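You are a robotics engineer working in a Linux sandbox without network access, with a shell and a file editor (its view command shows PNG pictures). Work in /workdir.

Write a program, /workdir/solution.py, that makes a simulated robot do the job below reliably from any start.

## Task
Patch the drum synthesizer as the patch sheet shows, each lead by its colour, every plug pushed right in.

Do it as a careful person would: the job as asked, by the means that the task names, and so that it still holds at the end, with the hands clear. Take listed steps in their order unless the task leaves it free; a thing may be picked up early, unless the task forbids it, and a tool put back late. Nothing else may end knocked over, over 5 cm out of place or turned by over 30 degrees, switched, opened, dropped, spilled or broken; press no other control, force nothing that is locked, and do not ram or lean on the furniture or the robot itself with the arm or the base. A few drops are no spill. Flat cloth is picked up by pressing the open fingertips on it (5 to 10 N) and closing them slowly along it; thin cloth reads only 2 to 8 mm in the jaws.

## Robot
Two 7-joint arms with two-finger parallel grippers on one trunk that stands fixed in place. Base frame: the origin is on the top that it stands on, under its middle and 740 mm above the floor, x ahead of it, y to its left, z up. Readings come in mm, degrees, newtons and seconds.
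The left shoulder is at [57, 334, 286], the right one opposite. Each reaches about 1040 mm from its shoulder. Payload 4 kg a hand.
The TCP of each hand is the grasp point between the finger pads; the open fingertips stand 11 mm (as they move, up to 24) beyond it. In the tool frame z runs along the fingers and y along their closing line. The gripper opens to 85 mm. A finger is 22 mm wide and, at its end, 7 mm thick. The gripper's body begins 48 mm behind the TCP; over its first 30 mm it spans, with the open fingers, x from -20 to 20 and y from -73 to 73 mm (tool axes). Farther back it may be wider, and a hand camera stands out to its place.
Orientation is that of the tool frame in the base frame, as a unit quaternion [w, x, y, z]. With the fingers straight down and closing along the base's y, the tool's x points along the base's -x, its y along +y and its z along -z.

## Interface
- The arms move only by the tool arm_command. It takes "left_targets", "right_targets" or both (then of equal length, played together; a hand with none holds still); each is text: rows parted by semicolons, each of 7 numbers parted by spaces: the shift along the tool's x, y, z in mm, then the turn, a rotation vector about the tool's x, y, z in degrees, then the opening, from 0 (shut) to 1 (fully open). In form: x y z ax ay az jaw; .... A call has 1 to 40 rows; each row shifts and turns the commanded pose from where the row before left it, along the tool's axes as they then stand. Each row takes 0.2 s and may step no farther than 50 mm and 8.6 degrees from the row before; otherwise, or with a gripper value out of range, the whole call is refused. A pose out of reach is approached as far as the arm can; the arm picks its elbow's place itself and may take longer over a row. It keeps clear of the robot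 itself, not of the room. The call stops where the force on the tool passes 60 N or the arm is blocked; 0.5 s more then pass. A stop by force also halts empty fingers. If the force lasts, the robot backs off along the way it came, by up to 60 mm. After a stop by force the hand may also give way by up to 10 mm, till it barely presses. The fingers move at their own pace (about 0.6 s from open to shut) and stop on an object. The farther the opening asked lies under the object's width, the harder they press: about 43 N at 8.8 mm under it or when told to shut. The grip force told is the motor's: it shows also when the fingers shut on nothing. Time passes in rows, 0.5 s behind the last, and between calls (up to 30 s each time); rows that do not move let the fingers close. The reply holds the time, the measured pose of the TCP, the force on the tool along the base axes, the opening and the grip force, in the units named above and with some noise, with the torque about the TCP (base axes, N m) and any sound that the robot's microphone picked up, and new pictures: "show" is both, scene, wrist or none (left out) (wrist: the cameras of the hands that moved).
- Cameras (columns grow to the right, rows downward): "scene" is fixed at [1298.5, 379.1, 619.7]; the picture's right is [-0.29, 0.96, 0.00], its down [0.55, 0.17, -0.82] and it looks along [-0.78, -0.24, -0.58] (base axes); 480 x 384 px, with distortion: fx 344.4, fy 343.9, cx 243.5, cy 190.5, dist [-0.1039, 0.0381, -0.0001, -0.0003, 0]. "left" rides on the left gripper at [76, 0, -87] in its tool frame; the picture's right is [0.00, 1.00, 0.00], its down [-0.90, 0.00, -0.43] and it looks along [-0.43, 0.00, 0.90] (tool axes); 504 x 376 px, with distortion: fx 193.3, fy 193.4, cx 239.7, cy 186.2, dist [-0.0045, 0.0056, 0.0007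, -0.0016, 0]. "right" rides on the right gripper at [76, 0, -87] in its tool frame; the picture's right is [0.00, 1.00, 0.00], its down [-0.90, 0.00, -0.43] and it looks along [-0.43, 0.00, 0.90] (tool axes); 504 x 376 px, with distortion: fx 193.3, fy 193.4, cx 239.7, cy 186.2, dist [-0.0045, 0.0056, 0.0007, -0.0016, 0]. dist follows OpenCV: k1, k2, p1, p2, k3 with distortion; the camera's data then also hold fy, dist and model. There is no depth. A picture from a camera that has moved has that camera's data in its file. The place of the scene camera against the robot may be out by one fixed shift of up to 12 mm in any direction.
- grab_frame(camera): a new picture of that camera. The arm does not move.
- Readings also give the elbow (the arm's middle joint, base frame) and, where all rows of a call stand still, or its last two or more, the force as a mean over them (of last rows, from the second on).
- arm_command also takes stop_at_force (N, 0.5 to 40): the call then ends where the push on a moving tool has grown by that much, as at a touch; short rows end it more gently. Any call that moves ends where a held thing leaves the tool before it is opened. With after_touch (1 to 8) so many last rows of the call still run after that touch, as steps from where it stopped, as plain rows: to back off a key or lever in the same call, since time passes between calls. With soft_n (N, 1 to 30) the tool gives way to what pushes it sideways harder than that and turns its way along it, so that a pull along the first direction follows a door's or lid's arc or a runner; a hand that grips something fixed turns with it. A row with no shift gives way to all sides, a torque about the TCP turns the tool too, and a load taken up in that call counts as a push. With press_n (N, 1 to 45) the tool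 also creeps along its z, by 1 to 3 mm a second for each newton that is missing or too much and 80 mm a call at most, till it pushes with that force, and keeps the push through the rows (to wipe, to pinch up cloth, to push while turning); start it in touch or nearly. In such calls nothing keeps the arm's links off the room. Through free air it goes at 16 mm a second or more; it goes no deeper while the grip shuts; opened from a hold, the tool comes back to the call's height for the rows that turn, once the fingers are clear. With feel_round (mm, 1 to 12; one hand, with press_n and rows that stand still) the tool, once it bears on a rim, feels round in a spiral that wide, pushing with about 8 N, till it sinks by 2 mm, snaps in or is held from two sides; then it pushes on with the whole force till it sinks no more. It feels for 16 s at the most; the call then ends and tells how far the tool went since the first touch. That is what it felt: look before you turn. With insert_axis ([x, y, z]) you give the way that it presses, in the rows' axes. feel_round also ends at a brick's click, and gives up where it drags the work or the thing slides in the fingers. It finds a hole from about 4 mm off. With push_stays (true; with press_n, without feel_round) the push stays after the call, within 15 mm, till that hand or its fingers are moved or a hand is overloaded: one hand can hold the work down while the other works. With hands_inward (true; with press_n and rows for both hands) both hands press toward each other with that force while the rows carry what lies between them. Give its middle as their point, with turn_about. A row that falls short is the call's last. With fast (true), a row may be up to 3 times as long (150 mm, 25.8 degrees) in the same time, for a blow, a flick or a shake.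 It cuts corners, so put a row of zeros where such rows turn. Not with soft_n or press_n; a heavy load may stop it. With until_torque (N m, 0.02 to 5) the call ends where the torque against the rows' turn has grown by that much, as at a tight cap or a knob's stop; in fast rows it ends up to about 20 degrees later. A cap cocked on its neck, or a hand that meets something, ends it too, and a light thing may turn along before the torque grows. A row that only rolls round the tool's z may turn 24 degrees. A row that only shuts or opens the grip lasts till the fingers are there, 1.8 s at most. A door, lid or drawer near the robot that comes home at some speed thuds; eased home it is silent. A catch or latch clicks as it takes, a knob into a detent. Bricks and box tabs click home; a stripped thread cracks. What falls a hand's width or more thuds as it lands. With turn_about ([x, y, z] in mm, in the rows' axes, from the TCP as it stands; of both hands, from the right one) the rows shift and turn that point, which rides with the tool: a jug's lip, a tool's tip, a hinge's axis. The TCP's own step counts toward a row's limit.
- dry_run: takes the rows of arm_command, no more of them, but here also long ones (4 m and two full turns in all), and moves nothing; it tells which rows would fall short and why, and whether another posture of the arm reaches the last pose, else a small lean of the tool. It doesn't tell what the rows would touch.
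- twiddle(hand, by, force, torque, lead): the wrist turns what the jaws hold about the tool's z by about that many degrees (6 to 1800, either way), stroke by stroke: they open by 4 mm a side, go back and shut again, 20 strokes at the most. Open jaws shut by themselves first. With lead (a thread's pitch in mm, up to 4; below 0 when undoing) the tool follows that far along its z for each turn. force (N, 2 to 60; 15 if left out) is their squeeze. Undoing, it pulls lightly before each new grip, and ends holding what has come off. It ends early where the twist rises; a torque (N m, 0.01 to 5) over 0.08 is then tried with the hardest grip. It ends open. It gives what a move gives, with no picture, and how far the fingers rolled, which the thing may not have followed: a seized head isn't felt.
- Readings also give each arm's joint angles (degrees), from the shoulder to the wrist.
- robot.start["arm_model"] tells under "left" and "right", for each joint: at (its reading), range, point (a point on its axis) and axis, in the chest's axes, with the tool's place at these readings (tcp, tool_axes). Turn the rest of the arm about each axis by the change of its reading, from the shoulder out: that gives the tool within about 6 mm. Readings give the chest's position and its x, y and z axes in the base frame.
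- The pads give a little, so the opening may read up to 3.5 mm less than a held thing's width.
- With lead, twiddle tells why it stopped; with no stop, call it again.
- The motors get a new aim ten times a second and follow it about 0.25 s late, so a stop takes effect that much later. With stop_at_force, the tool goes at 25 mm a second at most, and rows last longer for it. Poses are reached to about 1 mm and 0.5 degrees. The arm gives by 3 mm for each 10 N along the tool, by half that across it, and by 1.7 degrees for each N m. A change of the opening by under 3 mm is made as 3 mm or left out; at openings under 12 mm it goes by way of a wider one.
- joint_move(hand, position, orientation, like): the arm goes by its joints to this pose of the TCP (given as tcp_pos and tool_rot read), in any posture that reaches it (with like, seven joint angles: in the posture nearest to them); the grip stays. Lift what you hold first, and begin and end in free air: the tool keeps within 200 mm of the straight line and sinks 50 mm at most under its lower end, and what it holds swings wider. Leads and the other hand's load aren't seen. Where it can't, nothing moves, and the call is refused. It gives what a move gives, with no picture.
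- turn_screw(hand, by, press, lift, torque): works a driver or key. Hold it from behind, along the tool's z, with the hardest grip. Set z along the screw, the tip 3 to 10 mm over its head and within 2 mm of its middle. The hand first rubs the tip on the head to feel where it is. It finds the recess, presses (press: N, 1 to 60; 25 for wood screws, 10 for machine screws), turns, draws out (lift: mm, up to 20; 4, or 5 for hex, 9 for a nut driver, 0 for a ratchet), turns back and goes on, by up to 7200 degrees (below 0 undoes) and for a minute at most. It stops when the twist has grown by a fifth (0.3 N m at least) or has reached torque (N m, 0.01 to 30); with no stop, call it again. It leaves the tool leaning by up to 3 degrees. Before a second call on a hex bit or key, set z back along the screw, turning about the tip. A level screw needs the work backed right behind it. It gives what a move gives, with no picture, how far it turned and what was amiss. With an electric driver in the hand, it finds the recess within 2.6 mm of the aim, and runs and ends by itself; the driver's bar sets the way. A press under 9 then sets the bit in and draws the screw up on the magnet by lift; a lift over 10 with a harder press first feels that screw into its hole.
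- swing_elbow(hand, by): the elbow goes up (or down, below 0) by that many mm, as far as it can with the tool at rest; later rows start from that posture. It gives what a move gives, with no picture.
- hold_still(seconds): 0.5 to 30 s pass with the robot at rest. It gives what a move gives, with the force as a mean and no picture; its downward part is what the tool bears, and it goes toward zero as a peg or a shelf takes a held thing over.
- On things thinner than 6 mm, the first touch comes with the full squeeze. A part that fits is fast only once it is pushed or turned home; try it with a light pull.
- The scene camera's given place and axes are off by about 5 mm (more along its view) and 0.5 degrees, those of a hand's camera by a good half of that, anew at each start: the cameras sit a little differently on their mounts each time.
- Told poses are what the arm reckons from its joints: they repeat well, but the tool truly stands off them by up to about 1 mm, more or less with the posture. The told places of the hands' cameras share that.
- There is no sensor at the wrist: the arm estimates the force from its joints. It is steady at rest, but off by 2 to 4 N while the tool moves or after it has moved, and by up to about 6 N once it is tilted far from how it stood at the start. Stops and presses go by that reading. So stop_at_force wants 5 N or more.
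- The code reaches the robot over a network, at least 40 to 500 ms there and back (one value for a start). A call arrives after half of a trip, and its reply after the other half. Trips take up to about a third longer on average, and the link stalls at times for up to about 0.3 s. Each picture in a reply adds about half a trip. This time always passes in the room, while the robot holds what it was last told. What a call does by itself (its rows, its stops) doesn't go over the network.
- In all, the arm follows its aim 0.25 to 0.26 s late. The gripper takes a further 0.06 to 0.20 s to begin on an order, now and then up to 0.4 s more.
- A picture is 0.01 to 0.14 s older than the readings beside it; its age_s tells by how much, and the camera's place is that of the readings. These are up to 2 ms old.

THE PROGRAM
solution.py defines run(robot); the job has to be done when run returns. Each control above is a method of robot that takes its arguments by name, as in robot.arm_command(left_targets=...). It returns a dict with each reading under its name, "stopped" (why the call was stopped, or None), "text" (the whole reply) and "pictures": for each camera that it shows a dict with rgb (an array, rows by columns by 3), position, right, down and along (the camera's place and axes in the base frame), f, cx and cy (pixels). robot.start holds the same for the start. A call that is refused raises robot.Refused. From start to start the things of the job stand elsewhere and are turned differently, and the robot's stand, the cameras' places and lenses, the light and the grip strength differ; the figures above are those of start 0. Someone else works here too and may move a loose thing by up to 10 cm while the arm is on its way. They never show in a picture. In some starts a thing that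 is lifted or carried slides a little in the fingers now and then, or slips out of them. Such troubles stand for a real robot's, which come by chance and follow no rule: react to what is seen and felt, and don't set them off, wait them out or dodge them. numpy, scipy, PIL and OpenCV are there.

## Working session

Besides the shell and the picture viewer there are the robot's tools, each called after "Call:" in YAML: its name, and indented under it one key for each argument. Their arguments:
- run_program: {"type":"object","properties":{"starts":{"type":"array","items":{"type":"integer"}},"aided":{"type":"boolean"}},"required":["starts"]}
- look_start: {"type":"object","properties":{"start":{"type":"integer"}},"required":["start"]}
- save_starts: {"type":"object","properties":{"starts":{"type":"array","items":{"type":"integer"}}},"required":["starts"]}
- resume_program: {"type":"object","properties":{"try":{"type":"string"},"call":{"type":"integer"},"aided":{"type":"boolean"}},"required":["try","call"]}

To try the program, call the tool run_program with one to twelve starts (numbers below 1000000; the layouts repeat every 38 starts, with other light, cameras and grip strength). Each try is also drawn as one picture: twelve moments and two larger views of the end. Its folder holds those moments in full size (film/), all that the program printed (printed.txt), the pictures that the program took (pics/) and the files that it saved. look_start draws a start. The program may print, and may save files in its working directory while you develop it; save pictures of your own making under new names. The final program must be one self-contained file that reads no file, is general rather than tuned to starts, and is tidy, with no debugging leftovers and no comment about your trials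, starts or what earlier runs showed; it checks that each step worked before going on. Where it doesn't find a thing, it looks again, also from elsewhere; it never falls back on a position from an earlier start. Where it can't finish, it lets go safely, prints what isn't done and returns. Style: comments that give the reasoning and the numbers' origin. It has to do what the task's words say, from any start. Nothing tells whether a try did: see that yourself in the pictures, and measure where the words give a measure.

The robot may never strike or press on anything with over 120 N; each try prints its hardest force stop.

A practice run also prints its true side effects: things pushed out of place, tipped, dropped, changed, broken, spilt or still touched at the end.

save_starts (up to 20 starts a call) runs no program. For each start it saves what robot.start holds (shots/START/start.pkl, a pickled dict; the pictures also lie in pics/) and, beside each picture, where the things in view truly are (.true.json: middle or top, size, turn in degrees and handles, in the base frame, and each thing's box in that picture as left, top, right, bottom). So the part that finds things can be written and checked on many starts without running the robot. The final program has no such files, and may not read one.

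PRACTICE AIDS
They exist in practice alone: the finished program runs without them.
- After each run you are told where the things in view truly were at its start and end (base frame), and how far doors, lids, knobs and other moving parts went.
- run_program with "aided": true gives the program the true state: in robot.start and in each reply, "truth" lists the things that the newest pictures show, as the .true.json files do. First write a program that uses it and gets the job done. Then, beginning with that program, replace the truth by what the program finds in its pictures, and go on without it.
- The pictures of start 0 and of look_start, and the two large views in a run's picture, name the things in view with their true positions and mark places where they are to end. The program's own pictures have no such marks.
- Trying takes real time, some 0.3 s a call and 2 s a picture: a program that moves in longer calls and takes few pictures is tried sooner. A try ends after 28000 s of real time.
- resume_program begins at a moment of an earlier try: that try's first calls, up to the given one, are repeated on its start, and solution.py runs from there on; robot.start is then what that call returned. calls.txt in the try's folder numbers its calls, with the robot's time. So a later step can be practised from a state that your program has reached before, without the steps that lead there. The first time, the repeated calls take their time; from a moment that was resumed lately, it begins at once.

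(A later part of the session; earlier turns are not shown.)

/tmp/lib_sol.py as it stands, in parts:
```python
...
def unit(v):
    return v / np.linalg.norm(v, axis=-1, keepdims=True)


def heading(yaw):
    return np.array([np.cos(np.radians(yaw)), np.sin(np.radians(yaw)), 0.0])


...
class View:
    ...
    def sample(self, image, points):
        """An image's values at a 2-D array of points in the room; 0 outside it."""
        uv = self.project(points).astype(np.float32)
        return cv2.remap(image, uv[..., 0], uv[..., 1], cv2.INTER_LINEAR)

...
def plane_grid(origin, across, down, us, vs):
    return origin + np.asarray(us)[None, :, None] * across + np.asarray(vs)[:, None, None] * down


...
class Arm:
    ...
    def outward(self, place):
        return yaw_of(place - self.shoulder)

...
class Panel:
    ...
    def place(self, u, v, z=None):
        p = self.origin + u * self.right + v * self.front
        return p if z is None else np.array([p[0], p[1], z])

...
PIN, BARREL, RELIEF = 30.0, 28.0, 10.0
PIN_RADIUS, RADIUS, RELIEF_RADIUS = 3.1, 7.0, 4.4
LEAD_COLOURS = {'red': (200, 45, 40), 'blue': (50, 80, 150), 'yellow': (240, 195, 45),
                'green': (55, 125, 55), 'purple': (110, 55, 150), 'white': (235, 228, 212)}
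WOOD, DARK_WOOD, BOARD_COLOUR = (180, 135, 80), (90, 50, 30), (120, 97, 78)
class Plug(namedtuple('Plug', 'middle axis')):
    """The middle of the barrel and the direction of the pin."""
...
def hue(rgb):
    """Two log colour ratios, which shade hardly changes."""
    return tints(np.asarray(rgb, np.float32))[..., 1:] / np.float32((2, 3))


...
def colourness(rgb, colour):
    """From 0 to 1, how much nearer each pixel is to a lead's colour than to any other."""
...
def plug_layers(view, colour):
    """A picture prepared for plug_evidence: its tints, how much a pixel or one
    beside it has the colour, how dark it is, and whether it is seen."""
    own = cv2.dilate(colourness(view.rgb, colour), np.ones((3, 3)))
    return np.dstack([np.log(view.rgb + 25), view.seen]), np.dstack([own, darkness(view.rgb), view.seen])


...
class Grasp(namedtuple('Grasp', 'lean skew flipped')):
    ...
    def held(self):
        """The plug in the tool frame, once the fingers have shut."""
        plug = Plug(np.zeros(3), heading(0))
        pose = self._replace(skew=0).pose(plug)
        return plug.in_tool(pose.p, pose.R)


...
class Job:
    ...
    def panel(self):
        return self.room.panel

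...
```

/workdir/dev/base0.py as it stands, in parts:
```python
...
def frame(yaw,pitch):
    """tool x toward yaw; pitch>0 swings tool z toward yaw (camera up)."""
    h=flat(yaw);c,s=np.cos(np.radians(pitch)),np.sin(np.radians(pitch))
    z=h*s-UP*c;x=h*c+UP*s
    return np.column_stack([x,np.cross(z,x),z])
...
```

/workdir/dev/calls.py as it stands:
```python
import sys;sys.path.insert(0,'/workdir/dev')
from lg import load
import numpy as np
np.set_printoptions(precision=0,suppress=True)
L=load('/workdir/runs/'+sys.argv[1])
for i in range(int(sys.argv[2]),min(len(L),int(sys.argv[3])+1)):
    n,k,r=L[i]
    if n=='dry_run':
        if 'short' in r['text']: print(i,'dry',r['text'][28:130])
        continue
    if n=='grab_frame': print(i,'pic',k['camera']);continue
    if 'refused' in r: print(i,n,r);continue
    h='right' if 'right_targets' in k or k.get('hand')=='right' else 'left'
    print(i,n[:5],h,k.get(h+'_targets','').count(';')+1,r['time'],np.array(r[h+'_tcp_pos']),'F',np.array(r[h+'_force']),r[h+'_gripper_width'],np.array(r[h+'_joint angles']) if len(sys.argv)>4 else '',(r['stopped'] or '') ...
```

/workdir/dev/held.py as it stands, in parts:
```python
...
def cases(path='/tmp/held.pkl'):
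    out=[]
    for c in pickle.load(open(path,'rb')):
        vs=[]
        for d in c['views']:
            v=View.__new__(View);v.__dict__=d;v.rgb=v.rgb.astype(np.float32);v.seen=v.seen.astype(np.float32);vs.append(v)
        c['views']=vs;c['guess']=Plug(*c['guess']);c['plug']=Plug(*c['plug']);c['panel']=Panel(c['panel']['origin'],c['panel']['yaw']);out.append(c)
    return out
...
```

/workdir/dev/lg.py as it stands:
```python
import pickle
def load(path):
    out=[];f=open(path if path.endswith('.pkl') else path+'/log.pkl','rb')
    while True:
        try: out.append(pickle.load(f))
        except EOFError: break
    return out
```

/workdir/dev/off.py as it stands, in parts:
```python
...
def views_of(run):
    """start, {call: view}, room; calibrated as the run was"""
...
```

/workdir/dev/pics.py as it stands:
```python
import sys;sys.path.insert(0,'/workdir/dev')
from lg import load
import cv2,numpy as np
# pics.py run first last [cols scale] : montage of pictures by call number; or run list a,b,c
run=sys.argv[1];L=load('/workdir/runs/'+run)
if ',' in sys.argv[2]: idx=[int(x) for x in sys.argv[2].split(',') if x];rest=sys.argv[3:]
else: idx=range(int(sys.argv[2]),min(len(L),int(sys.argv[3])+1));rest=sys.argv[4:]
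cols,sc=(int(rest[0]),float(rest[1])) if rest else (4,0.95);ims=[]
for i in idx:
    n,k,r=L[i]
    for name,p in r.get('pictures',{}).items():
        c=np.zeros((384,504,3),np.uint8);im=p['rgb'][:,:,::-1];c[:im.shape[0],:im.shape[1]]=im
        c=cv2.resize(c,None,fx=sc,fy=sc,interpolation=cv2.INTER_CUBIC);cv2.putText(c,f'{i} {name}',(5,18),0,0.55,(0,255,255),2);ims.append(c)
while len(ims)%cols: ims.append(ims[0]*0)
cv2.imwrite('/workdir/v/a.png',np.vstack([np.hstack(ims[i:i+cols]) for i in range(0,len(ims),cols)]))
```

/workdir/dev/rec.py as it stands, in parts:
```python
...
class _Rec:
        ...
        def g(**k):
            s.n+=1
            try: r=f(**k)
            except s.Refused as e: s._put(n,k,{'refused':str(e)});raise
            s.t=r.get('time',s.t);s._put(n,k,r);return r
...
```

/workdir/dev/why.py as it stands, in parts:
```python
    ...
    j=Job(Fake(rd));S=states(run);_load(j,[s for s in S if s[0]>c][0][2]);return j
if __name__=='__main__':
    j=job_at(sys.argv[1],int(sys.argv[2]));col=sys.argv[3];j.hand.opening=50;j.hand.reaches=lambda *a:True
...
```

View /workdir/v/a.png

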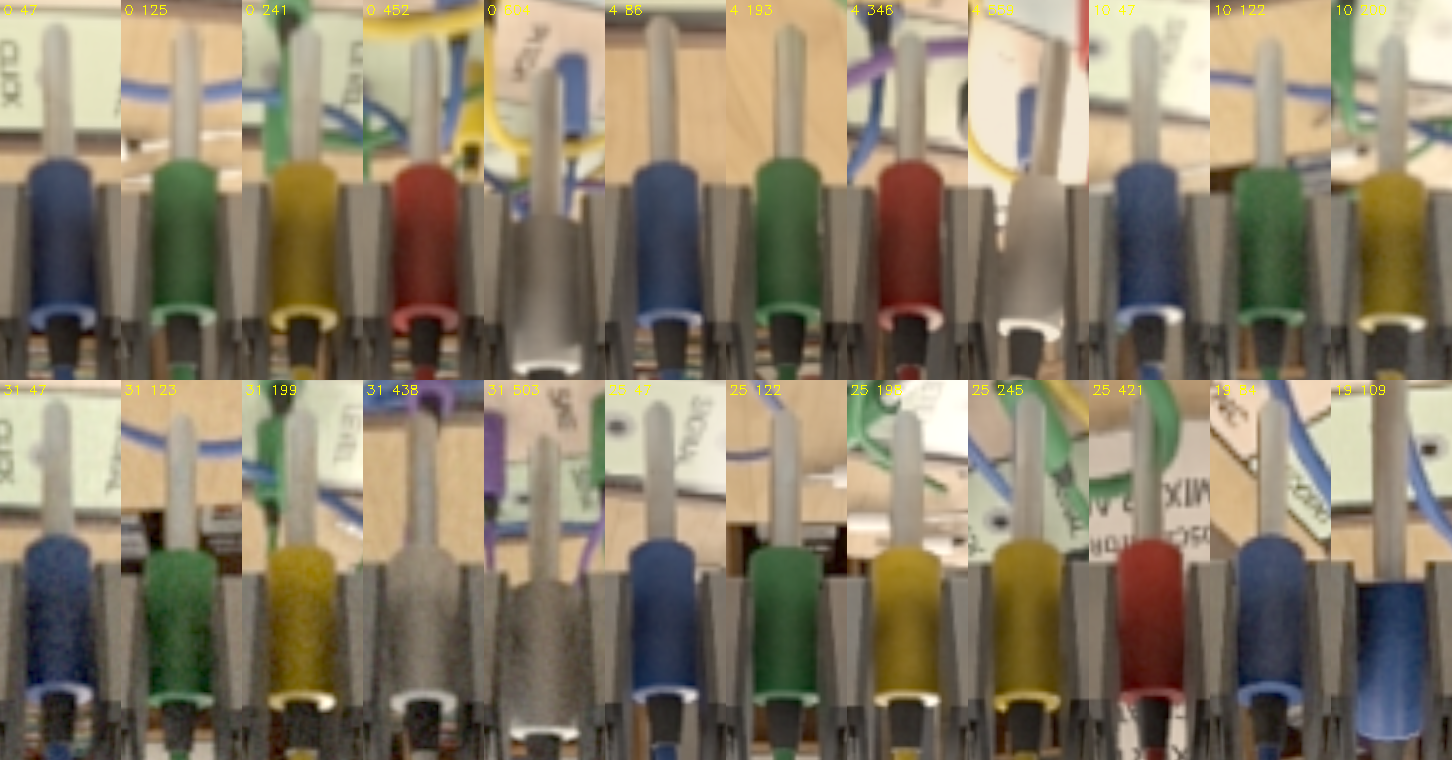

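```bash
cd /workdir && cat > dev/h2.py <<'E'
exec(open('/workdir/dev/held.py').read())
def evid(view,layers,middles,axes,K=0.25,D=0.8):
    sight = middles - view.position
    pixel = np.linalg.norm(sight, axis=1)[:, None, None] / view.lens['f']
    sight = unit(sight); side = unit(np.cross(axes, sight)); ahead = np.cross(sight, side); near = np.cross(axes, side)
    def at(along, across):
        along, across = (a.ravel()[:, None] for a in np.broadcast_arrays(along, across))
        return middles[:, None] + along * axes[:, None] + across * side[:, None]
    def edge(points, outward):
        if outward.ndim==2: outward=outward[:,None]
        inner, outer = (view.sample(layers[0], points + outward * pixel * k) for k in (-D, D))
        step = inner[..., :3] - outer[..., :3]
        step = np.linalg.norm(step - 0.6 * step.mean(-1, keepdims=True), axis=-1)
        return np.mean(step / (step + K), 1)
    half=14
    def arc(lim,a): 
        an=np.radians(np.linspace(-lim,lim,7))[:,None];return np.sin(an)*side[:,None]+np.cos(an)*a[:,None]
    F=[edge(at(half,0)+arc(60,near)*7,ahead),edge(at(-half,0)+arc(45,near)*7,ahead),edge(at(-half,0)+arc(40,near)*4.4,ahead),
       edge(at(half+PIN-PIN_RADIUS,0)+arc(50,ahead)*PIN_RADIUS,arc(50,ahead))]
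    for s in (-1,1):
        F+=[edge(at(np.linspace(-12,12,9),s*7),side),edge(at(half+np.linspace(8,26,9),s*PIN_RADIUS),side)]
    both=np.array([[-1.],[1.]])
    F+=[np.mean(view.sample(layers[1], at(-half - np.linspace(4, RELIEF - 2, 3), both))[...,1],1)]
    return np.array(F)
def fit(c,W,spread=(3,.8,2,1.5,5),P=0.03):
    v=c['views'][0];layers=plug_layers(v,c['colour']);g=c['guess'];frame=c['frame'];spread=np.array(spread,float);random=np.random.default_rng(0)
    plugs=lambda x:(g.middle+x[:,:3]@frame,unit(g.axis+np.radians(x[:,3:])@frame[1:]))
    mean,cover=np.zeros(5),np.diag((1.3*spread)**2)
    for count in (3000,1000,600,400,300,300,200,200,200,200):
        x=random.multivariate_normal(mean,cover,count)
        sc=W@evid(v,layers,*plugs(x))-P*np.sum((x/spread)**2,1)
        best=x[np.argsort(sc)[-30:]];mean,cover=best.mean(0),1.3*np.cov(best.T)+0.1*cover
    m,a=plugs(mean[None]);return Plug(m[0],a[0]),evid(v,layers,m,a)[:,0],mean
if __name__=='__main__':
    C=[c for c in cases() if c['T']];E=[];ims=[]
    W=np.array([1,1,1,1,.5,1,.5,1,1])
    for c in C:
        p,e,x=fit(c,W);v=c['views'][0];T=np.array(c['T']['centre']);s=unit(T-v.position);y=c['frame'][1];n=np.cross(s,y)
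        err=p.middle+p.axis*10-T;ge=c['guess'].middle+c['guess'].axis*10-T
        # true tip: on the fitted tip's ray, 34 from the true centre (moved onto the fitted centre's ray)
        Tc=p.middle+p.axis*10-s*(err@s);r=unit(p.tip-v.position);b=r@(Tc-v.position);d=b+np.sqrt(max(34**2-((Tc-v.position)@(Tc-v.position)-b*b),0));tip=v.position+r*d
        tl=np.degrees(np.arccos(-unit(tip-Tc)[2]))
        E.append([err@s,err@y,err@n,ge@s,(p.tip-tip)@c['frame'][2],(c['guess'].tip-tip)@c['frame'][2]])
        print(c['run'][9:],c['call'],c['colour'],x,'err los,y,n; guess los; tip h; guess tip h',np.array(E[-1]),'tilt %.0f %.0f %d'%(np.degrees(np.arccos(-p.axis[2])),tl,c['T']['tilt']),(e*100).round().astype(int))
    E=np.array(E);print(np.median(E,0),1.48*np.median(np.abs(E-np.median(E,0)),0))
E
python dev/h2.py | sed 's/err los.*guess tip h//' | cut -c1-150
```

```text
0 47 blue [ 0.3  0.3  0.5 -1.6 -0.9]  [0.6 0.6 0.6 0.2 0.4 0.5] tilt 2 2 2 [ 59  54  61  37  42  39  44  40 100]
0 85 blue [ 0.5  0.4  0.7  0.3 -1.7]  [ 0.3  0.7  0.7 -0.3  0.2  0.8] tilt 1 1 1 [ 58  52  60  59  44  43  43  31 100]
0 125 green [ 0.8  0.7  1.   0.1 -3.6]  [ 0.4  0.5 -0.  -0.3  0.2  2. ] tilt 4 3 1 [ 57  51  67  33  40  35  47  32 100]
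0 168 green [-0.6  0.2  0.8 -0.7 -0. ]  [ 0.2  0.5  0.4 -0.1  0.1 -0.6] tilt 1 1 2 [ 58  52  61  28  37  41  35  29 100]
0 241 yellow [-0.1  0.2  0.3  0.5 -0.6]  [-0.9  0.2  0.6 -1.  -0.5 -0.4] tilt 1 1 1 [ 56  62  67  44  47  34  47  52 100]
0 305 yellow [ 0.4  0.5  0.3 -0.4  3.5]  [ 2.3  0.5  0.5  1.3  1.5 -1.6] tilt 3 4 4 [ 61  51  67  30  47  43  47  35 100]
0 452 red [-0.3  0.3  0.9 -0.1  1.6]  [-0.6 -0.4  1.  -1.5 -0.4 -2.5] tilt 1 1 1 [ 61  57  62  48  43  47  46  38 100]
0 537 white [-1.6  0.2  0.1  0.1 -1.4]  [ 0.4 -0.2  0.5  1.3  0.2  1.2] tilt 1 1 0 [ 31  53  71  46  28  55  26  49 100]
0 604 white [-10.5   0.8  -0.2   0.2  -4.9]  [-1.3 -0.1  1.1  3.7 -0.7  3.3] tilt 5 6 4 [ 45  67  74  44  28  56  31  32 100]
4 47 blue [ 0.9  0.9  0.8  0.2 -2.4]  [-1.8  1.1 -0.7 -2.5 -1.   0. ] tilt 2 4 2 [ 62  55  66  44  36  38  52  48 100]
4 86 blue [ 0.3  0.3  1.3 -1.6 -4. ]  [-1.8  0.7 -1.2 -2.4 -0.9  0.8] tilt 4 5 5 [ 60  57  64  50  44  43  37  36 100]
4 154 green [ 0.8  0.5  1.2  0.6 -1.6]  [-1.8  0.5 -0.7 -2.9 -0.9 -0.9] tilt 2 3 1 [ 54  51  67  46  41  38  35  38 100]
4 193 green [ 0.6  0.4  0.9  0.4 -0. ]  [ 0.5  0.6 -0.7 -0.6  0.3 -0.6] tilt 0 0 0 [ 60  54  64  32  36  41  38  41 100]
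4 233 yellow [-0.5  0.6  1.1  0.5 -2.4]  [-1.2  0.4  0.1 -1.7 -0.6  0.1] tilt 3 3 1 [ 61  60  73  21  40  35  53  41 100]
4 346 red [-0.   0.6  0.9 -0.   1.3]  [-0.1  0.8 -0.1 -1.  -0.1 -1.9] tilt 2 1 2 [ 66  61  65  37  39  53  39  38 100]
4 516 white [-0.8  0.2  0.4  0.7 -2.4]  [-2.8  0.7 -0.6 -2.3 -1.5 -0.1] tilt 2 4 3 [ 26  55  71  62  41  40  27  52 100]
4 559 white [-2.5  0.4  0.8  1.1 -4.7]  [-4.9 -0.4 -0.5 -3.7 -2.6  0.2] tilt 5 8 8 [ 38  51  75  42  54  30  36  49 100]
4 843 red [ 3.  -0.6 -0.1 -3.3  5.6]  [-3.8  0.4 -0.  -6.1 -2.3 -6.5] tilt 7 5 6 [ 57  65  68  35  44  33  25  42 100]
10 47 blue [ 0.4 -0.3  0.6 -1.1  0.3]  [-0.8 -0.2  0.8 -1.5 -0.4 -1.3] tilt 1 1 1 [ 58  61  63  36  37  33  41  36 100]
10 81 blue [ 2.5 -0.3  0.8 -1.1 -0. ]  [ 3.2 -0.6 -0.3  1.3  1.9  1.2] tilt 1 1 5 [ 52  48  53  47  40  33  44  34 100]
10 122 green [-0.7  0.   0.5 -0.4  0.9]  [-1.3 -0.2  0.9 -1.7 -0.8 -2. ] tilt 1 1 3 [ 47  44  59  26  40  38  39  35 100]
10 161 green [0.1 0.5 0.5 0.1 1.6]  [ 0.7  0.3  1.2 -0.   0.4 -1.4] tilt 2 2 1 [ 56  49  56  34  37  35  43  32 100]
10 200 yellow [-1.7  0.2  0.7  0.1 -2.1]  [-1.2  0.6  1.6 -0.9 -0.7  0.3] tilt 2 3 1 [ 62  58  66  30  47  40  47  27 100]
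10 339 red [-0.9  0.   0.9 -0.7  0.9]  [ 2.  -0.3 -0.2  1.6  1.2 -0.4] tilt 1 2 4 [ 52  52  58  37  45  35  51  29 100]
31 47 blue [ 0.7 -0.3  0.3 -0.7 -0.6]  [ 0.5 -0.4  0.4  0.   0.3  0.5] tilt 1 1 1 [ 61  64  64  38  42  46  46  38 100]
31 85 blue [ 0.7 -0.3  0.5 -0.1 -0.5]  [ 2.2 -0.1  0.6  1.5  1.3  1.2] tilt 1 0 1 [ 62  56  61  57  39  39  44  32 100]
31 123 green [-0.7  0.   0.4 -0.3 -0.1]  [ 0.3 -0.2  0.2  0.1  0.1 -0.2] tilt 0 0 1 [ 55  51  69  31  37  37  50  45 100]
31 162 green [ 0.2 -0.1  0.4 -0.1 -1.5]  [-0.2  0.1  0.5 -0.4 -0.1  0.7] tilt 2 2 3 [ 60  61  64  33  37  39  47  35 100]
31 199 yellow [-0.5  0.1  0.8 -0.8 -3.5]  [0.7 0.5 0.5 0.8 0.4 2.3] tilt 4 3 0 [ 59  59  73  38  46  42  49  46 100]
31 334 red [-0.8 -0.7 -0.2 -0.1  0.7]  [-1.  -1.3  0.7 -0.5 -0.6 -0.9] tilt 1 0 1 [ 61  66  65  48  49  40  43  52 100]
31 438 white [-0.8 -0.   0.4 -0.6 -0.5]  [-0.3 -0.5  0.2 -0.2 -0.2 -0.2] tilt 1 1 1 [ 30  54  73  54  33  40  31  47 100]
31 494 white [-7.7  0.4 -1.4 -0.6 -3.5]  [-2.2 -0.1  0.6  2.7 -1.1  3. ] tilt 3 5 3 [ 40  67  76  60  26  54  36  50 100]
31 503 white [-7.7 -0.1 -0.4  0.1 -3.3]  [-1.  -0.   0.8  3.  -0.5  2.5] tilt 1 0 1 [ 45  65  74  32  28  35  19  36 100]
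31 739 yellow [ 1.5 -0.3 -0.1  0.2  3.6]  [ 0.9 -0.8  1.  -0.3  0.6 -2.1] tilt 4 4 5 [ 59  65  73  46  50  41  51  54 100]
25 47 blue [ 0.8 -0.4  0.7 -1.3 -1.3]  [-0.9 -0.5  0.4 -1.7 -0.5 -0.3] tilt 2 3 2 [ 66  68  69  47  40  48  45  42 100]
25 85 blue [-1.6 -0.1  0.9  0.5 -1.7]  [-1.1 -0.4  0.5 -0.8 -0.6 -0.2] tilt 2 2 2 [ 68  67  70  51  35  38  51  46 100]
25 122 green [-0.1 -0.1  1.  -0.7 -1.4]  [-0.7 -0.2  0.7 -1.3 -0.4 -0.3] tilt 2 2 0 [ 53  55  69  33  37  34  48  46 100]
25 160 green [ 0.7 -0.4  0.9 -0.9 -1.3]  [-0.2 -0.4 -0.2 -1.2 -0.1 -0.1] tilt 1 2 1 [ 64  62  72  62  33  36  44  38 100]
25 198 yellow [-0.4  0.1  0.7 -0.2 -1. ]  [-0.1  0.4  0.6 -0.5 -0.1  0. ] tilt 1 1 1 [ 69  65  76  49  43  43  55  35 100]
25 237 yellow [-0.4 -0.3  0.3  0.2 -5.7]  [ 0.4  0.1 -0.3  1.2  0.2  4.3] tilt 6 5 2 [ 59  62  76  42  44  54  53  34 100]
25 245 yellow [-0.3 -0.1  0.2  0.1 -4.5]  [ 0.7 -0.3 -0.6  1.3  0.4  3.6] tilt 7 7 6 [ 65  65  73  48  46  43  53  32 100]
25 375 red [-0.6  0.2 -0.  -0.2 -2.8]  [-0.8  0.6  0.1 -0.  -0.4  1.7] tilt 3 3 3 [ 68  67  66  36  39  52  57  35 100]
25 421 red [ 0.3  0.2  1.1 -1.4 -2.1]  [-0.9  0.3  0.7 -1.7 -0.5 -0.1] tilt 2 3 5 [ 60  61  58  30  55  46  44  45 100]
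19 48 blue [ 0.5 -0.3  0.8 -1.   0.6]  [ 0.9 -0.3  0.2 -0.   0.5 -0.6] tilt 1 2 1 [ 54  65  68  40  41  45  49  38 100]
19 84 blue [ 0.6  0.1  0.2  0.4 -1.3]  [0.5 0.5 0.1 0.2 0.3 1.1] tilt 2 2 2 [ 66  63  68  47  38  45  51  55 100]
19 96 blue [-5.3 -0.3  0.1  0.2 -8.5]  [ 2.6 -0.   1.6  6.6  1.4  7.8] tilt 3 1 17 [ 66  53  53  12  44  30  50  52 100]
19 109 blue [ -7.1   0.1   1.4  -1.  -13.6]  [ 3.8 -0.6  2.6  8.3  1.8 10.5] tilt 9 7 32 [68 60 65 17 42 46 54 58 93]
19 145 green [-0.7 -0.3  0.6 -0.   0.5]  [ 0.2  0.1  0.2 -0.2  0.1 -0.9] tilt 1 1 1 [ 58  61  62  55  35  55  38  53 100]
19 221 yellow [-1.5 -0.4  1.2  0.6 -2.9]  [ 1.2 -0.   0.5  1.2  0.7  1.6] tilt 3 2 1 [ 66  63  79  54  49  57  40  61 100]
19 281 yellow [-0.2 -0.2  1.1  0.2  2.3]  [ 0.8 -0.3  0.3 -0.5  0.5 -2.4] tilt 3 3 2 [ 59  71  72  58  47  53  48  59 100]
[-0.1 -0.   0.4 -0.3 -0.1 -0. ] [1.2 0.6 0.5 1.7 0.7 1.3]
```

```bash
cd /workdir && python dev/pics.py 018_start10 363,366,471,387,397,299 3 1.0; cat dev/t_lie.py | head -40
```

```text
exec(open('/workdir/dev/off.py').read())
import re,time
st,V,panel,m,rms=survey('/workdir/runs/009_start0',4)
room=Room(panel)
B={v.call:v for v in V}
N=open('/workdir/runs/009_start0/notes.txt').read().splitlines()
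for l in N:
    if l.split()[1]=='plugs': oc=int(l.split()[0][1:])
    if l.split()[1]=='take':
        colour=l.split()[2];c=int(l.split()[0][1:])
        a=re.findall(r'\[([^\]]*)\]',l);mid=np.array(a[0].split(),float);ax=np.array(a[1].split(),float)/100
        cen=panel.place(*mid)+ax*10
        T=min([t for t in B[c].truth if 'plug' in t['name']],key=lambda t:np.linalg.norm(cen-t['centre']))
        g=Plug(panel.place(mid[0],mid[1],room.ground(panel.place(*mid))+7),unit(ax*(1,1,0)))
        t=time.time();p,e=locate_plug([B[oc],B[c]],colour,g,room.ground,3)
        print(c,colour,'old',cen-T['centre'],'new',p.middle+p.axis*10-T['centre'],'z',T['centre'][2],'dip old %.0f new %.0f true %.0f'%(np.degrees(np.arcsin(-ax[2])),np.degrees(np.arcsin(-p.axis[2])),90-T['tilt']),e.sum(1),'base',panel.local(B[oc].position).round(),panel.local(B[c].position).round(),'%.1f'%(time.time()-t))
```

View /workdir/v/a.png

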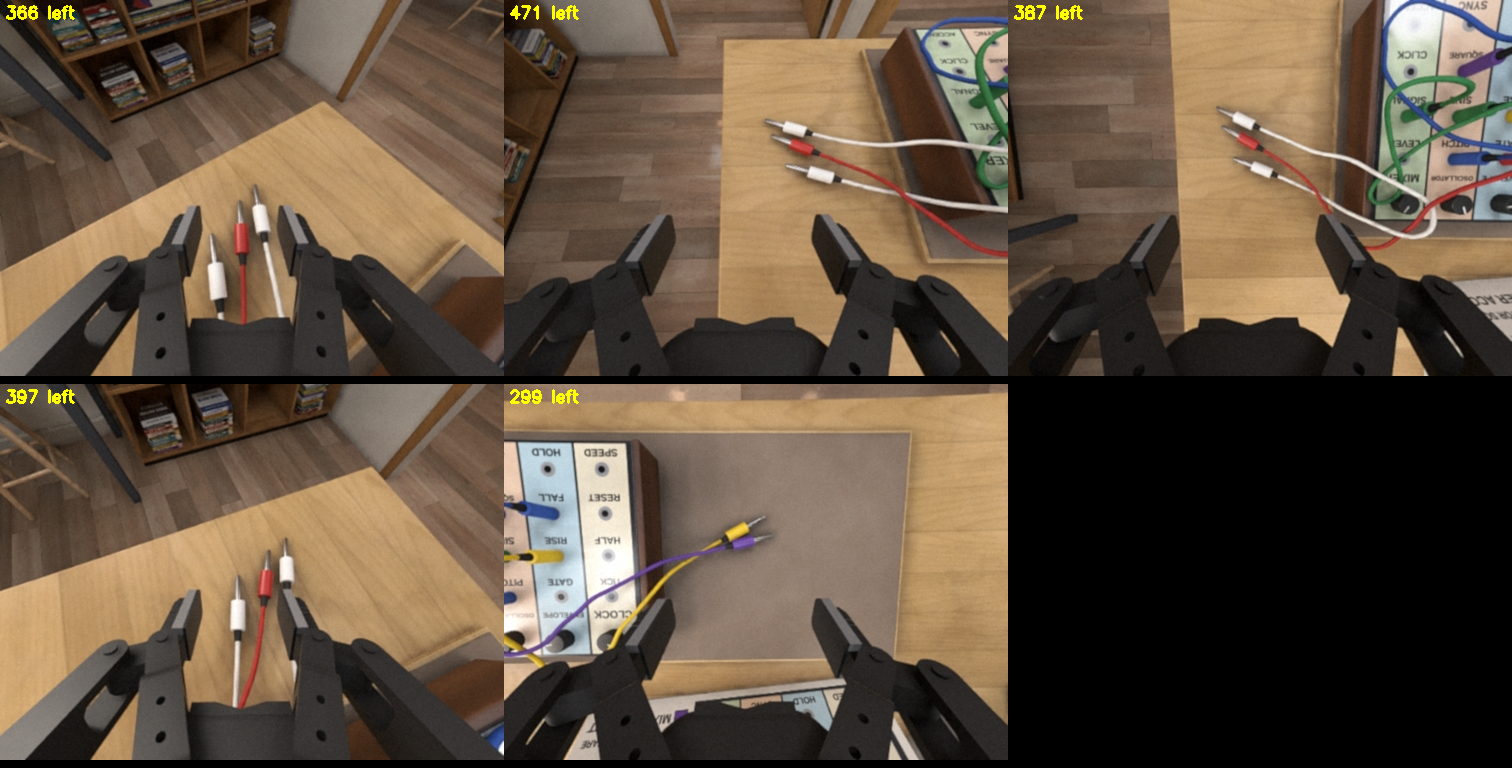

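```bash
cd /workdir && cat > /tmp/p.py <<'E'
exec(open('/workdir/dev/off.py').read())
ims=[]
for s in (0,4,10,19,25,31):
    st,B,room=views_of('018_start%d'%s);c=[k for k in B if 17<k<=26][1];v=B[c]
    G=plane_grid(room.panel.place(0,0,3),-room.panel.right,-room.panel.front,np.arange(-500,-170,.66),np.arange(-130,270,.8)*1.0)
    im=np.ascontiguousarray(np.clip(v.sample(v.rgb,G),0,255).astype(np.uint8)[:,:,::-1]);cv2.putText(im,'%d %d'%(s,c),(3,14),0,0.5,(0,255,255),1);ims.append(im)
    for t in v.truth:
        if 'plug' in t['name']:
            rgb=v.sample(v.rgb,np.array([[np.array(t['centre'])-heading(t['yaw']-90)*10]]))[0,0]
            if rgb[0]>1.8*rgb[1]: print(s,rgb,hue(rgb),colourness(rgb[None,None],'red'))
print(hue(LEAD_COLOURS['red']),hue(DARK_WOOD),hue(WOOD))
cv2.imwrite('/workdir/v/a.png',np.vstack([np.hstack(ims[:3]),np.hstack(ims[3:6])]))
st,B,room=views_of('018_start10');v=B[366];print(v.rgb[235:245:3,238:246:3].reshape(-1,3),hue(v.rgb[235:245:3,238:246:3].reshape(-1,3)))
E
python /tmp/p.py
```

```text
0 [182.2  57.5  47.2] [ 1.2 -0.6] [[0.9]]
0 [203.5  79.2  66.7] [ 1.  -0.5] [[0.3]]
4 [220.8  70.4  55.9] [ 1.2 -0.6] [[1.]]
4 [222.6  78.4  64.4] [ 1.1 -0.5] [[0.7]]
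10 [206.7  72.6  62.7] [ 1.1 -0.6] [[0.7]]
10 [195.8  68.   57.5] [ 1.1 -0.5] [[0.7]]
19 [195.8  67.1  57. ] [ 1.1 -0.6] [[0.7]]
19 [184.6  61.   52. ] [ 1.1 -0.6] [[0.8]]
31 [189.2  61.6  49.2] [ 1.2 -0.5] [[0.9]]
31 [194.5  57.2  49.2] [ 1.2 -0.6] [[1.]]
[ 1.4 -0.8] [ 0.9 -0.1] [0.7 0.1]
[[230.1 119.9 100.8]
 [189.4  68.8  57.8]
 [169.   56.   45.6]
 [222.9 113.   93.8]
 [189.4  68.8  57.8]
 [168.   52.1  44.7]
 [224.  113.   94.6]
 [186.3  66.8  56.1]
 [169.   55.   46.4]
 [221.9 109.   90.3]
 [190.4  69.8  60.5]
 [170.   57.   46.4]] [[ 0.8 -0.3]
 [ 1.1 -0.5]
 [ 1.1 -0.5]
 [ 0.8 -0.3]
 [ 1.1 -0.5]
 [ 1.2 -0.6]
 [ 0.8 -0.3]
 [ 1.1 -0.5]
 [ 1.1 -0.6]
 [ 0.8 -0.3]
 [ 1.  -0.5]
 [ 1.1 -0.5]]
```

View /workdir/v/a.png

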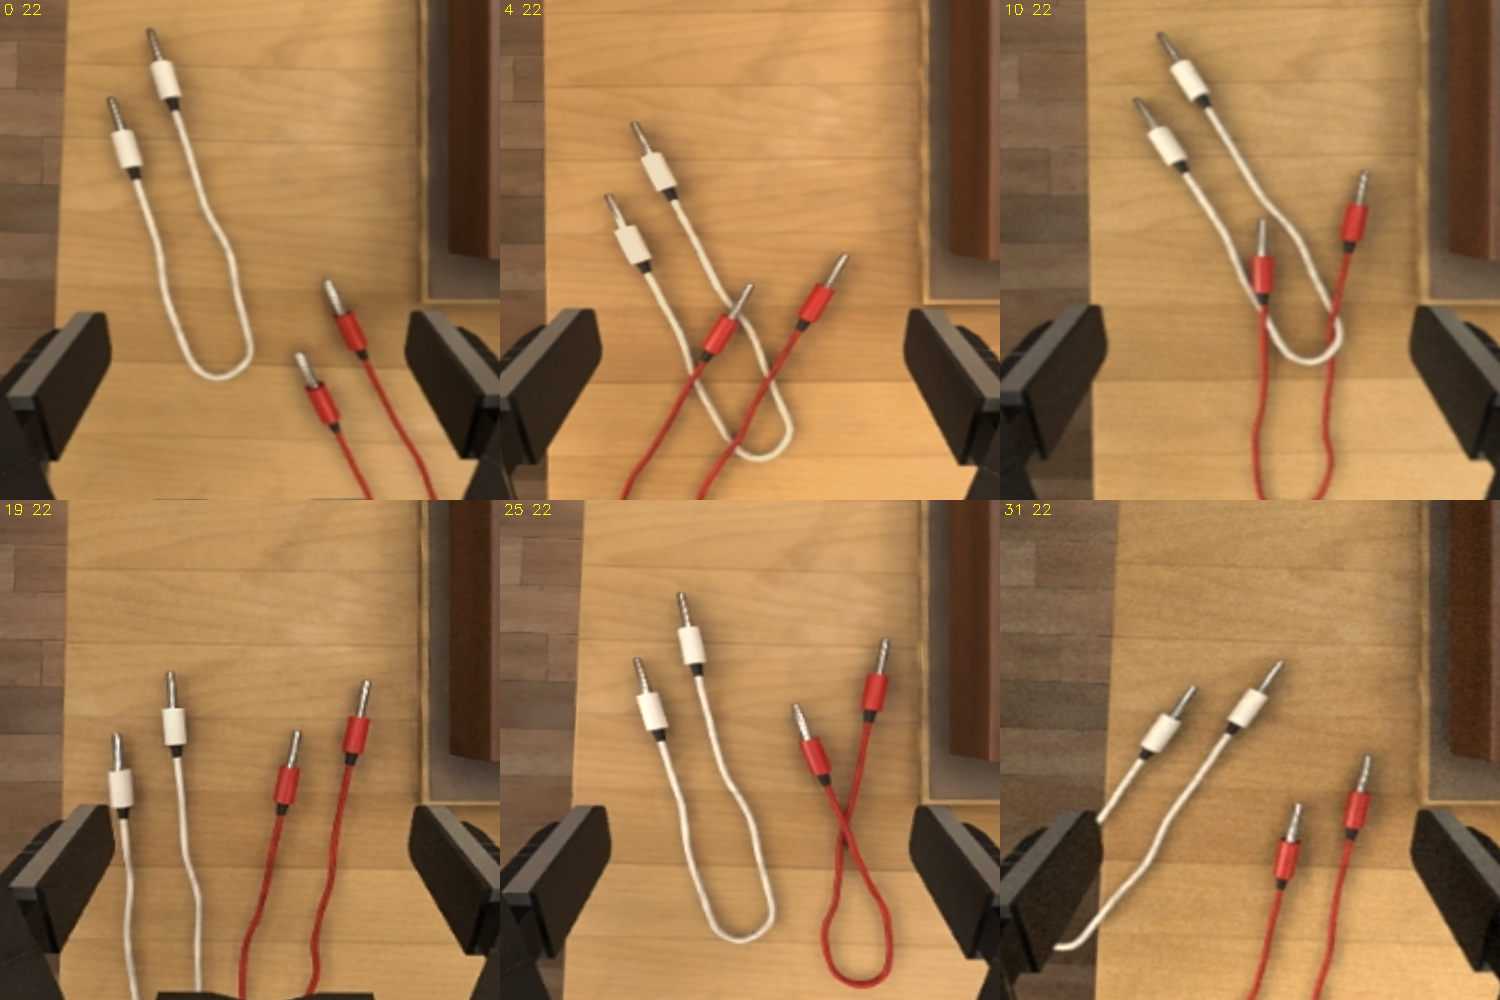

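```bash
cd /workdir && for s in 0 4 10 31 25; do grep -E " press | touch " runs/018_start$s/notes.txt | sed -e 's/  */ /g' | awk -v s=$s '/press/{if(l)print l; l=s" "$0} /touch/{l=l" | "$4} END{print l}' | cut -c1-140; done; python dev/calls.py 018_start0 172 180 | cut -c1-200; grep -h -A1 -E "thumb|press" runs/017_start0/notes.txt | head -30 | cut -c1-160
```

```text
0 #55 94s press -1.50 10.40 11.90 [ 2. -0.9] [-10.9 8.8 45. ] None | -0.90
0 #93 157s press -1.50 10.40 11.50 [2. 0.6] [-9.1 2.7 40.1] heard: snap None | -0.40
0 #133 231s press -1.10 10.40 8.60 [ 0.8 -0.2] [-9. 4.8 39.4] heard: snap None | -0.60
0 #176 322s press -21.00 10.40 14.00 [-0.2 -0.7] [-1. -0.2 2.3] None | -21.00
0 #249 457s press -1.60 10.40 11.50 [2.1 0.2] [-8. 7.3 43.5] heard: snap None | -1.20
0 #313 578s press -1.90 10.40 11.50 [3. 1.1] [-10.2 3.4 39.6] heard: snap None
0 #349 642s press -1.50 10.40 11.50 [ 1.2 -0.9] [-13. 4.9 41.3] heard: snap None | -0.80
0 #389 723s press 8.70 10.40 11.20 [ 0.6 -0.5] [-17.4 5.4 43.7] None
0 #460 816s press -1.10 10.40 10.40 [ 0.6 -0.3] [-15.4 4.8 44.5] None | -0.30
0 #545 989s press -1.10 10.40 11.50 [2.1 0.2] [-8.3 2.6 41. ] heard: snap None | -0.70
0 #612 1139s press -1.10 10.40 11.90 [2.4 0.4] [-9.2 5.6 42.7] heard: snap None | -0.50
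4 #55 101s press -2.50 10.90 12.50 [ 1.9 -1.4] [-10. 3.8 44.7] None | -1.20
4 #94 169s press -2.90 10.90 12.50 [ 2.1 -0.3] [-11.6 1. 44.2] heard: snap None | -24.80
4 #162 265s press -2.60 10.90 10.90 [ 1.7 -0.4] [-6.5 0.7 26.2] heard: snap None | -1.80
4 #201 336s press -3.30 10.40 12.50 [1.6 0.2] [-9.5 -0.4 35.9] heard: snap None | -2.00
4 #241 406s press -27.60 10.40 14.00 [-0.5 -1.6] [ 1.5 -2.1 2.5] None | -27.30
4 #298 506s press -2.20 10.90 12.50 [ 2.1 -2.5] [-11.9 3.9 40.5] heard: snap None | -1.70
4 #354 597s press -1.70 10.40 8.10 [1.7 0.2] [-11.6 5.4 44.2] heard: snap None | -1.30
4 #524 806s press 7.90 10.40 9.10 [ 0.7 -1. ] [-17.5 6.3 44. ] None | -1.50
4 #567 919s press -27.50 14.00 13.50 [-0.1 -1.3] [-2.4 0. 12.8] heard: snap None | -27.50
4 #853 1466s press -21.90 10.90 10.90 [-0.4 -0.7] [ 1.3 -3.1 1.4] None | -7.40
10 #55 99s press -2.00 10.70 11.80 [-0.2 -1.4] [-13.1 5.9 42.1] heard: snap None
10 #89 157s press -1.60 10.70 11.80 [ 0.9 -0.2] [-13.3 1. 45.5] None | -0.70
10 #130 233s press -2.40 10.70 12.60 [1.3 0.7] [-16. 5. 45.7] None
10 #169 309s press -2.30 10.40 11.80 [1.7 0.8] [-13.2 2.3 37.3] heard: snap None | -0.60
10 #208 378s press -1.60 10.40 12.60 [ 1.5 -1. ] [-12.1 7.6 45.8] None | -1.60
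10 #289 519s press -1.10 10.70 12.60 [ 1. -1.7] [-11.7 3.6 40.4] heard: snap None | -0.60
10 #347 618s press -1.60 10.40 11.80 [ 1.1 -1. ] [-12.6 4.7 44.5] None | -0.60
31 #55 119s press -1.50 10.70 12.90 [ 1. -1.5] [-10. 5.8 44.5] None | -1.30
31 #93 195s press -1.40 10.70 11.80 [2. 0.7] [-10.5 1.9 43.5] heard: snap None | -2.20
31 #131 285s press -2.10 10.70 12.60 [ 0. -1.] [-10.5 6.9 41.1] heard: snap None
31 #170 382s press -0.70 10.70 12.90 [6.3 4.4] [-9.2 8.5 39.4] heard: snap None | -18.60
31 #207 478s press -16.60 10.70 12.60 [1.5 0.1] [-8.9 2.5 45.6] None | -20.60
31 #265 604s press -1.80 10.70 11.80 [1.6 0.7] [-13.6 3.6 42.3] heard: snap None | -0.20
31 #305 698s press 8.40 10.70 12.60 [ 1.5 -0.4] [-16.5 4.2 43.9] None
31 #342 776s press -0.80 10.40 8.50 [1. 0.3] [-13.4 3. 44.2] heard: snap None | 0.30
31 #446 1021s press 8.60 10.70 9.60 [ 0.7 -0.4] [-19.6 3.9 44. ] None | 9.80
31 #460 1046s press -1.40 10.40 12.90 [ 1.7 -0.7] [-13.7 5.9 39.1] heard: snap None | -1.70
31 #512 1184s press -14.00 10.70 13.30 [ 1.3 -0.3] [-6.2 3.2 27.6] None | -14.60
31 #747 1731s press -2.50 10.70 13.30 [1.2 0.4] [-15.8 7.1 42.3] heard: snap None | -0.30
25 #57 154s press -26.00 10.80 19.60 [ 4.6 -5.6] [-3.8 -2.2 32.1] None | -26.20
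25 #93 224s press -22.90 10.80 17.20 [ 8.4 -1.6] [ 8.9 -2. 26.8] None | -20.50
25 #130 300s press -28.40 10.80 11.50 [ 2.1 -2.3] [-5.9 2.4 34.5] None | -28.30
25 #170 387s press -28.20 10.80 13.70 [3.4 0.2] [-7. 3.7 32.9] None | -25.10
25 #208 470s press -28.20 10.80 13.70 [ 0.3 -2.1] [-5.1 2.4 26.2] None | -19.20
25 #253 542s press -1.60 10.80 12.40 [ 1.5 -0.6] [-13.4 6.1 45.1] heard: snap None | -1.30
25 #310 662s press -21.00 10.80 13.70 [ 2.7 -2.9] [-9. 2.4 32.7] None | -20.90
25 #346 733s press -20.10 10.80 13.90 [ 6.4 -7.5] [ 2. -5.6 25.7] None | -21.90
25 #383 800s press -1.50 10.80 12.40 [ 1.7 -1.4] [-9.2 4.6 44.6] heard: snap None | -0.50
25 #429 893s press -28.40 10.80 13.90 [-0.3 -2.7] [-5.2 -0.7 21.6] None | -17.00
172 arm_c left 1 315.4 [628. 212. 104.] F [0. 1. 2.] 19.1   
174 arm_c left 10 318.0 [646. 214. 129.] F [ 0. -0. -2.] 19.4   
175 arm_c left 1 318.9 [646. 214. 129.] F [ 0.  0. -2.] 10.4   
176 arm_c left 8 321.8 [646. 214.  92.] F [-1. -0.  2.] 14.0   
177 arm_c left 2 322.7 [646. 215.  92.] F [ 0. -2. -5.] 14.0   
178 arm_c left 7 323.9 [645. 214.  92.] F [-0. -1. -1.] 14.0  stopped in row 3 (left hand): the force on the tool changed by as much as was asked; the c 
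179 arm_c left 2 324.9 [645. 214.  92.] F [ 1. -3. -7.] 14.0   
180 arm_c left 1 326.3 [646. 214.  93.] F [-2.  1. -0.] 20.5   
#54 91s   press -1.70 10.40 11.20 [ 0.8 -0.7] [-5.2  4.8 24. ]  None
#56 93s   touch -0.90 [-2.2  2.2  0.3]
--
#91 152s   press 8.90 10.40 11.20 [2.2 0.6] [-7.4  1.2 29.2]  None
#93 155s   touch -0.80 [-1.2  0.7  2.9]
```

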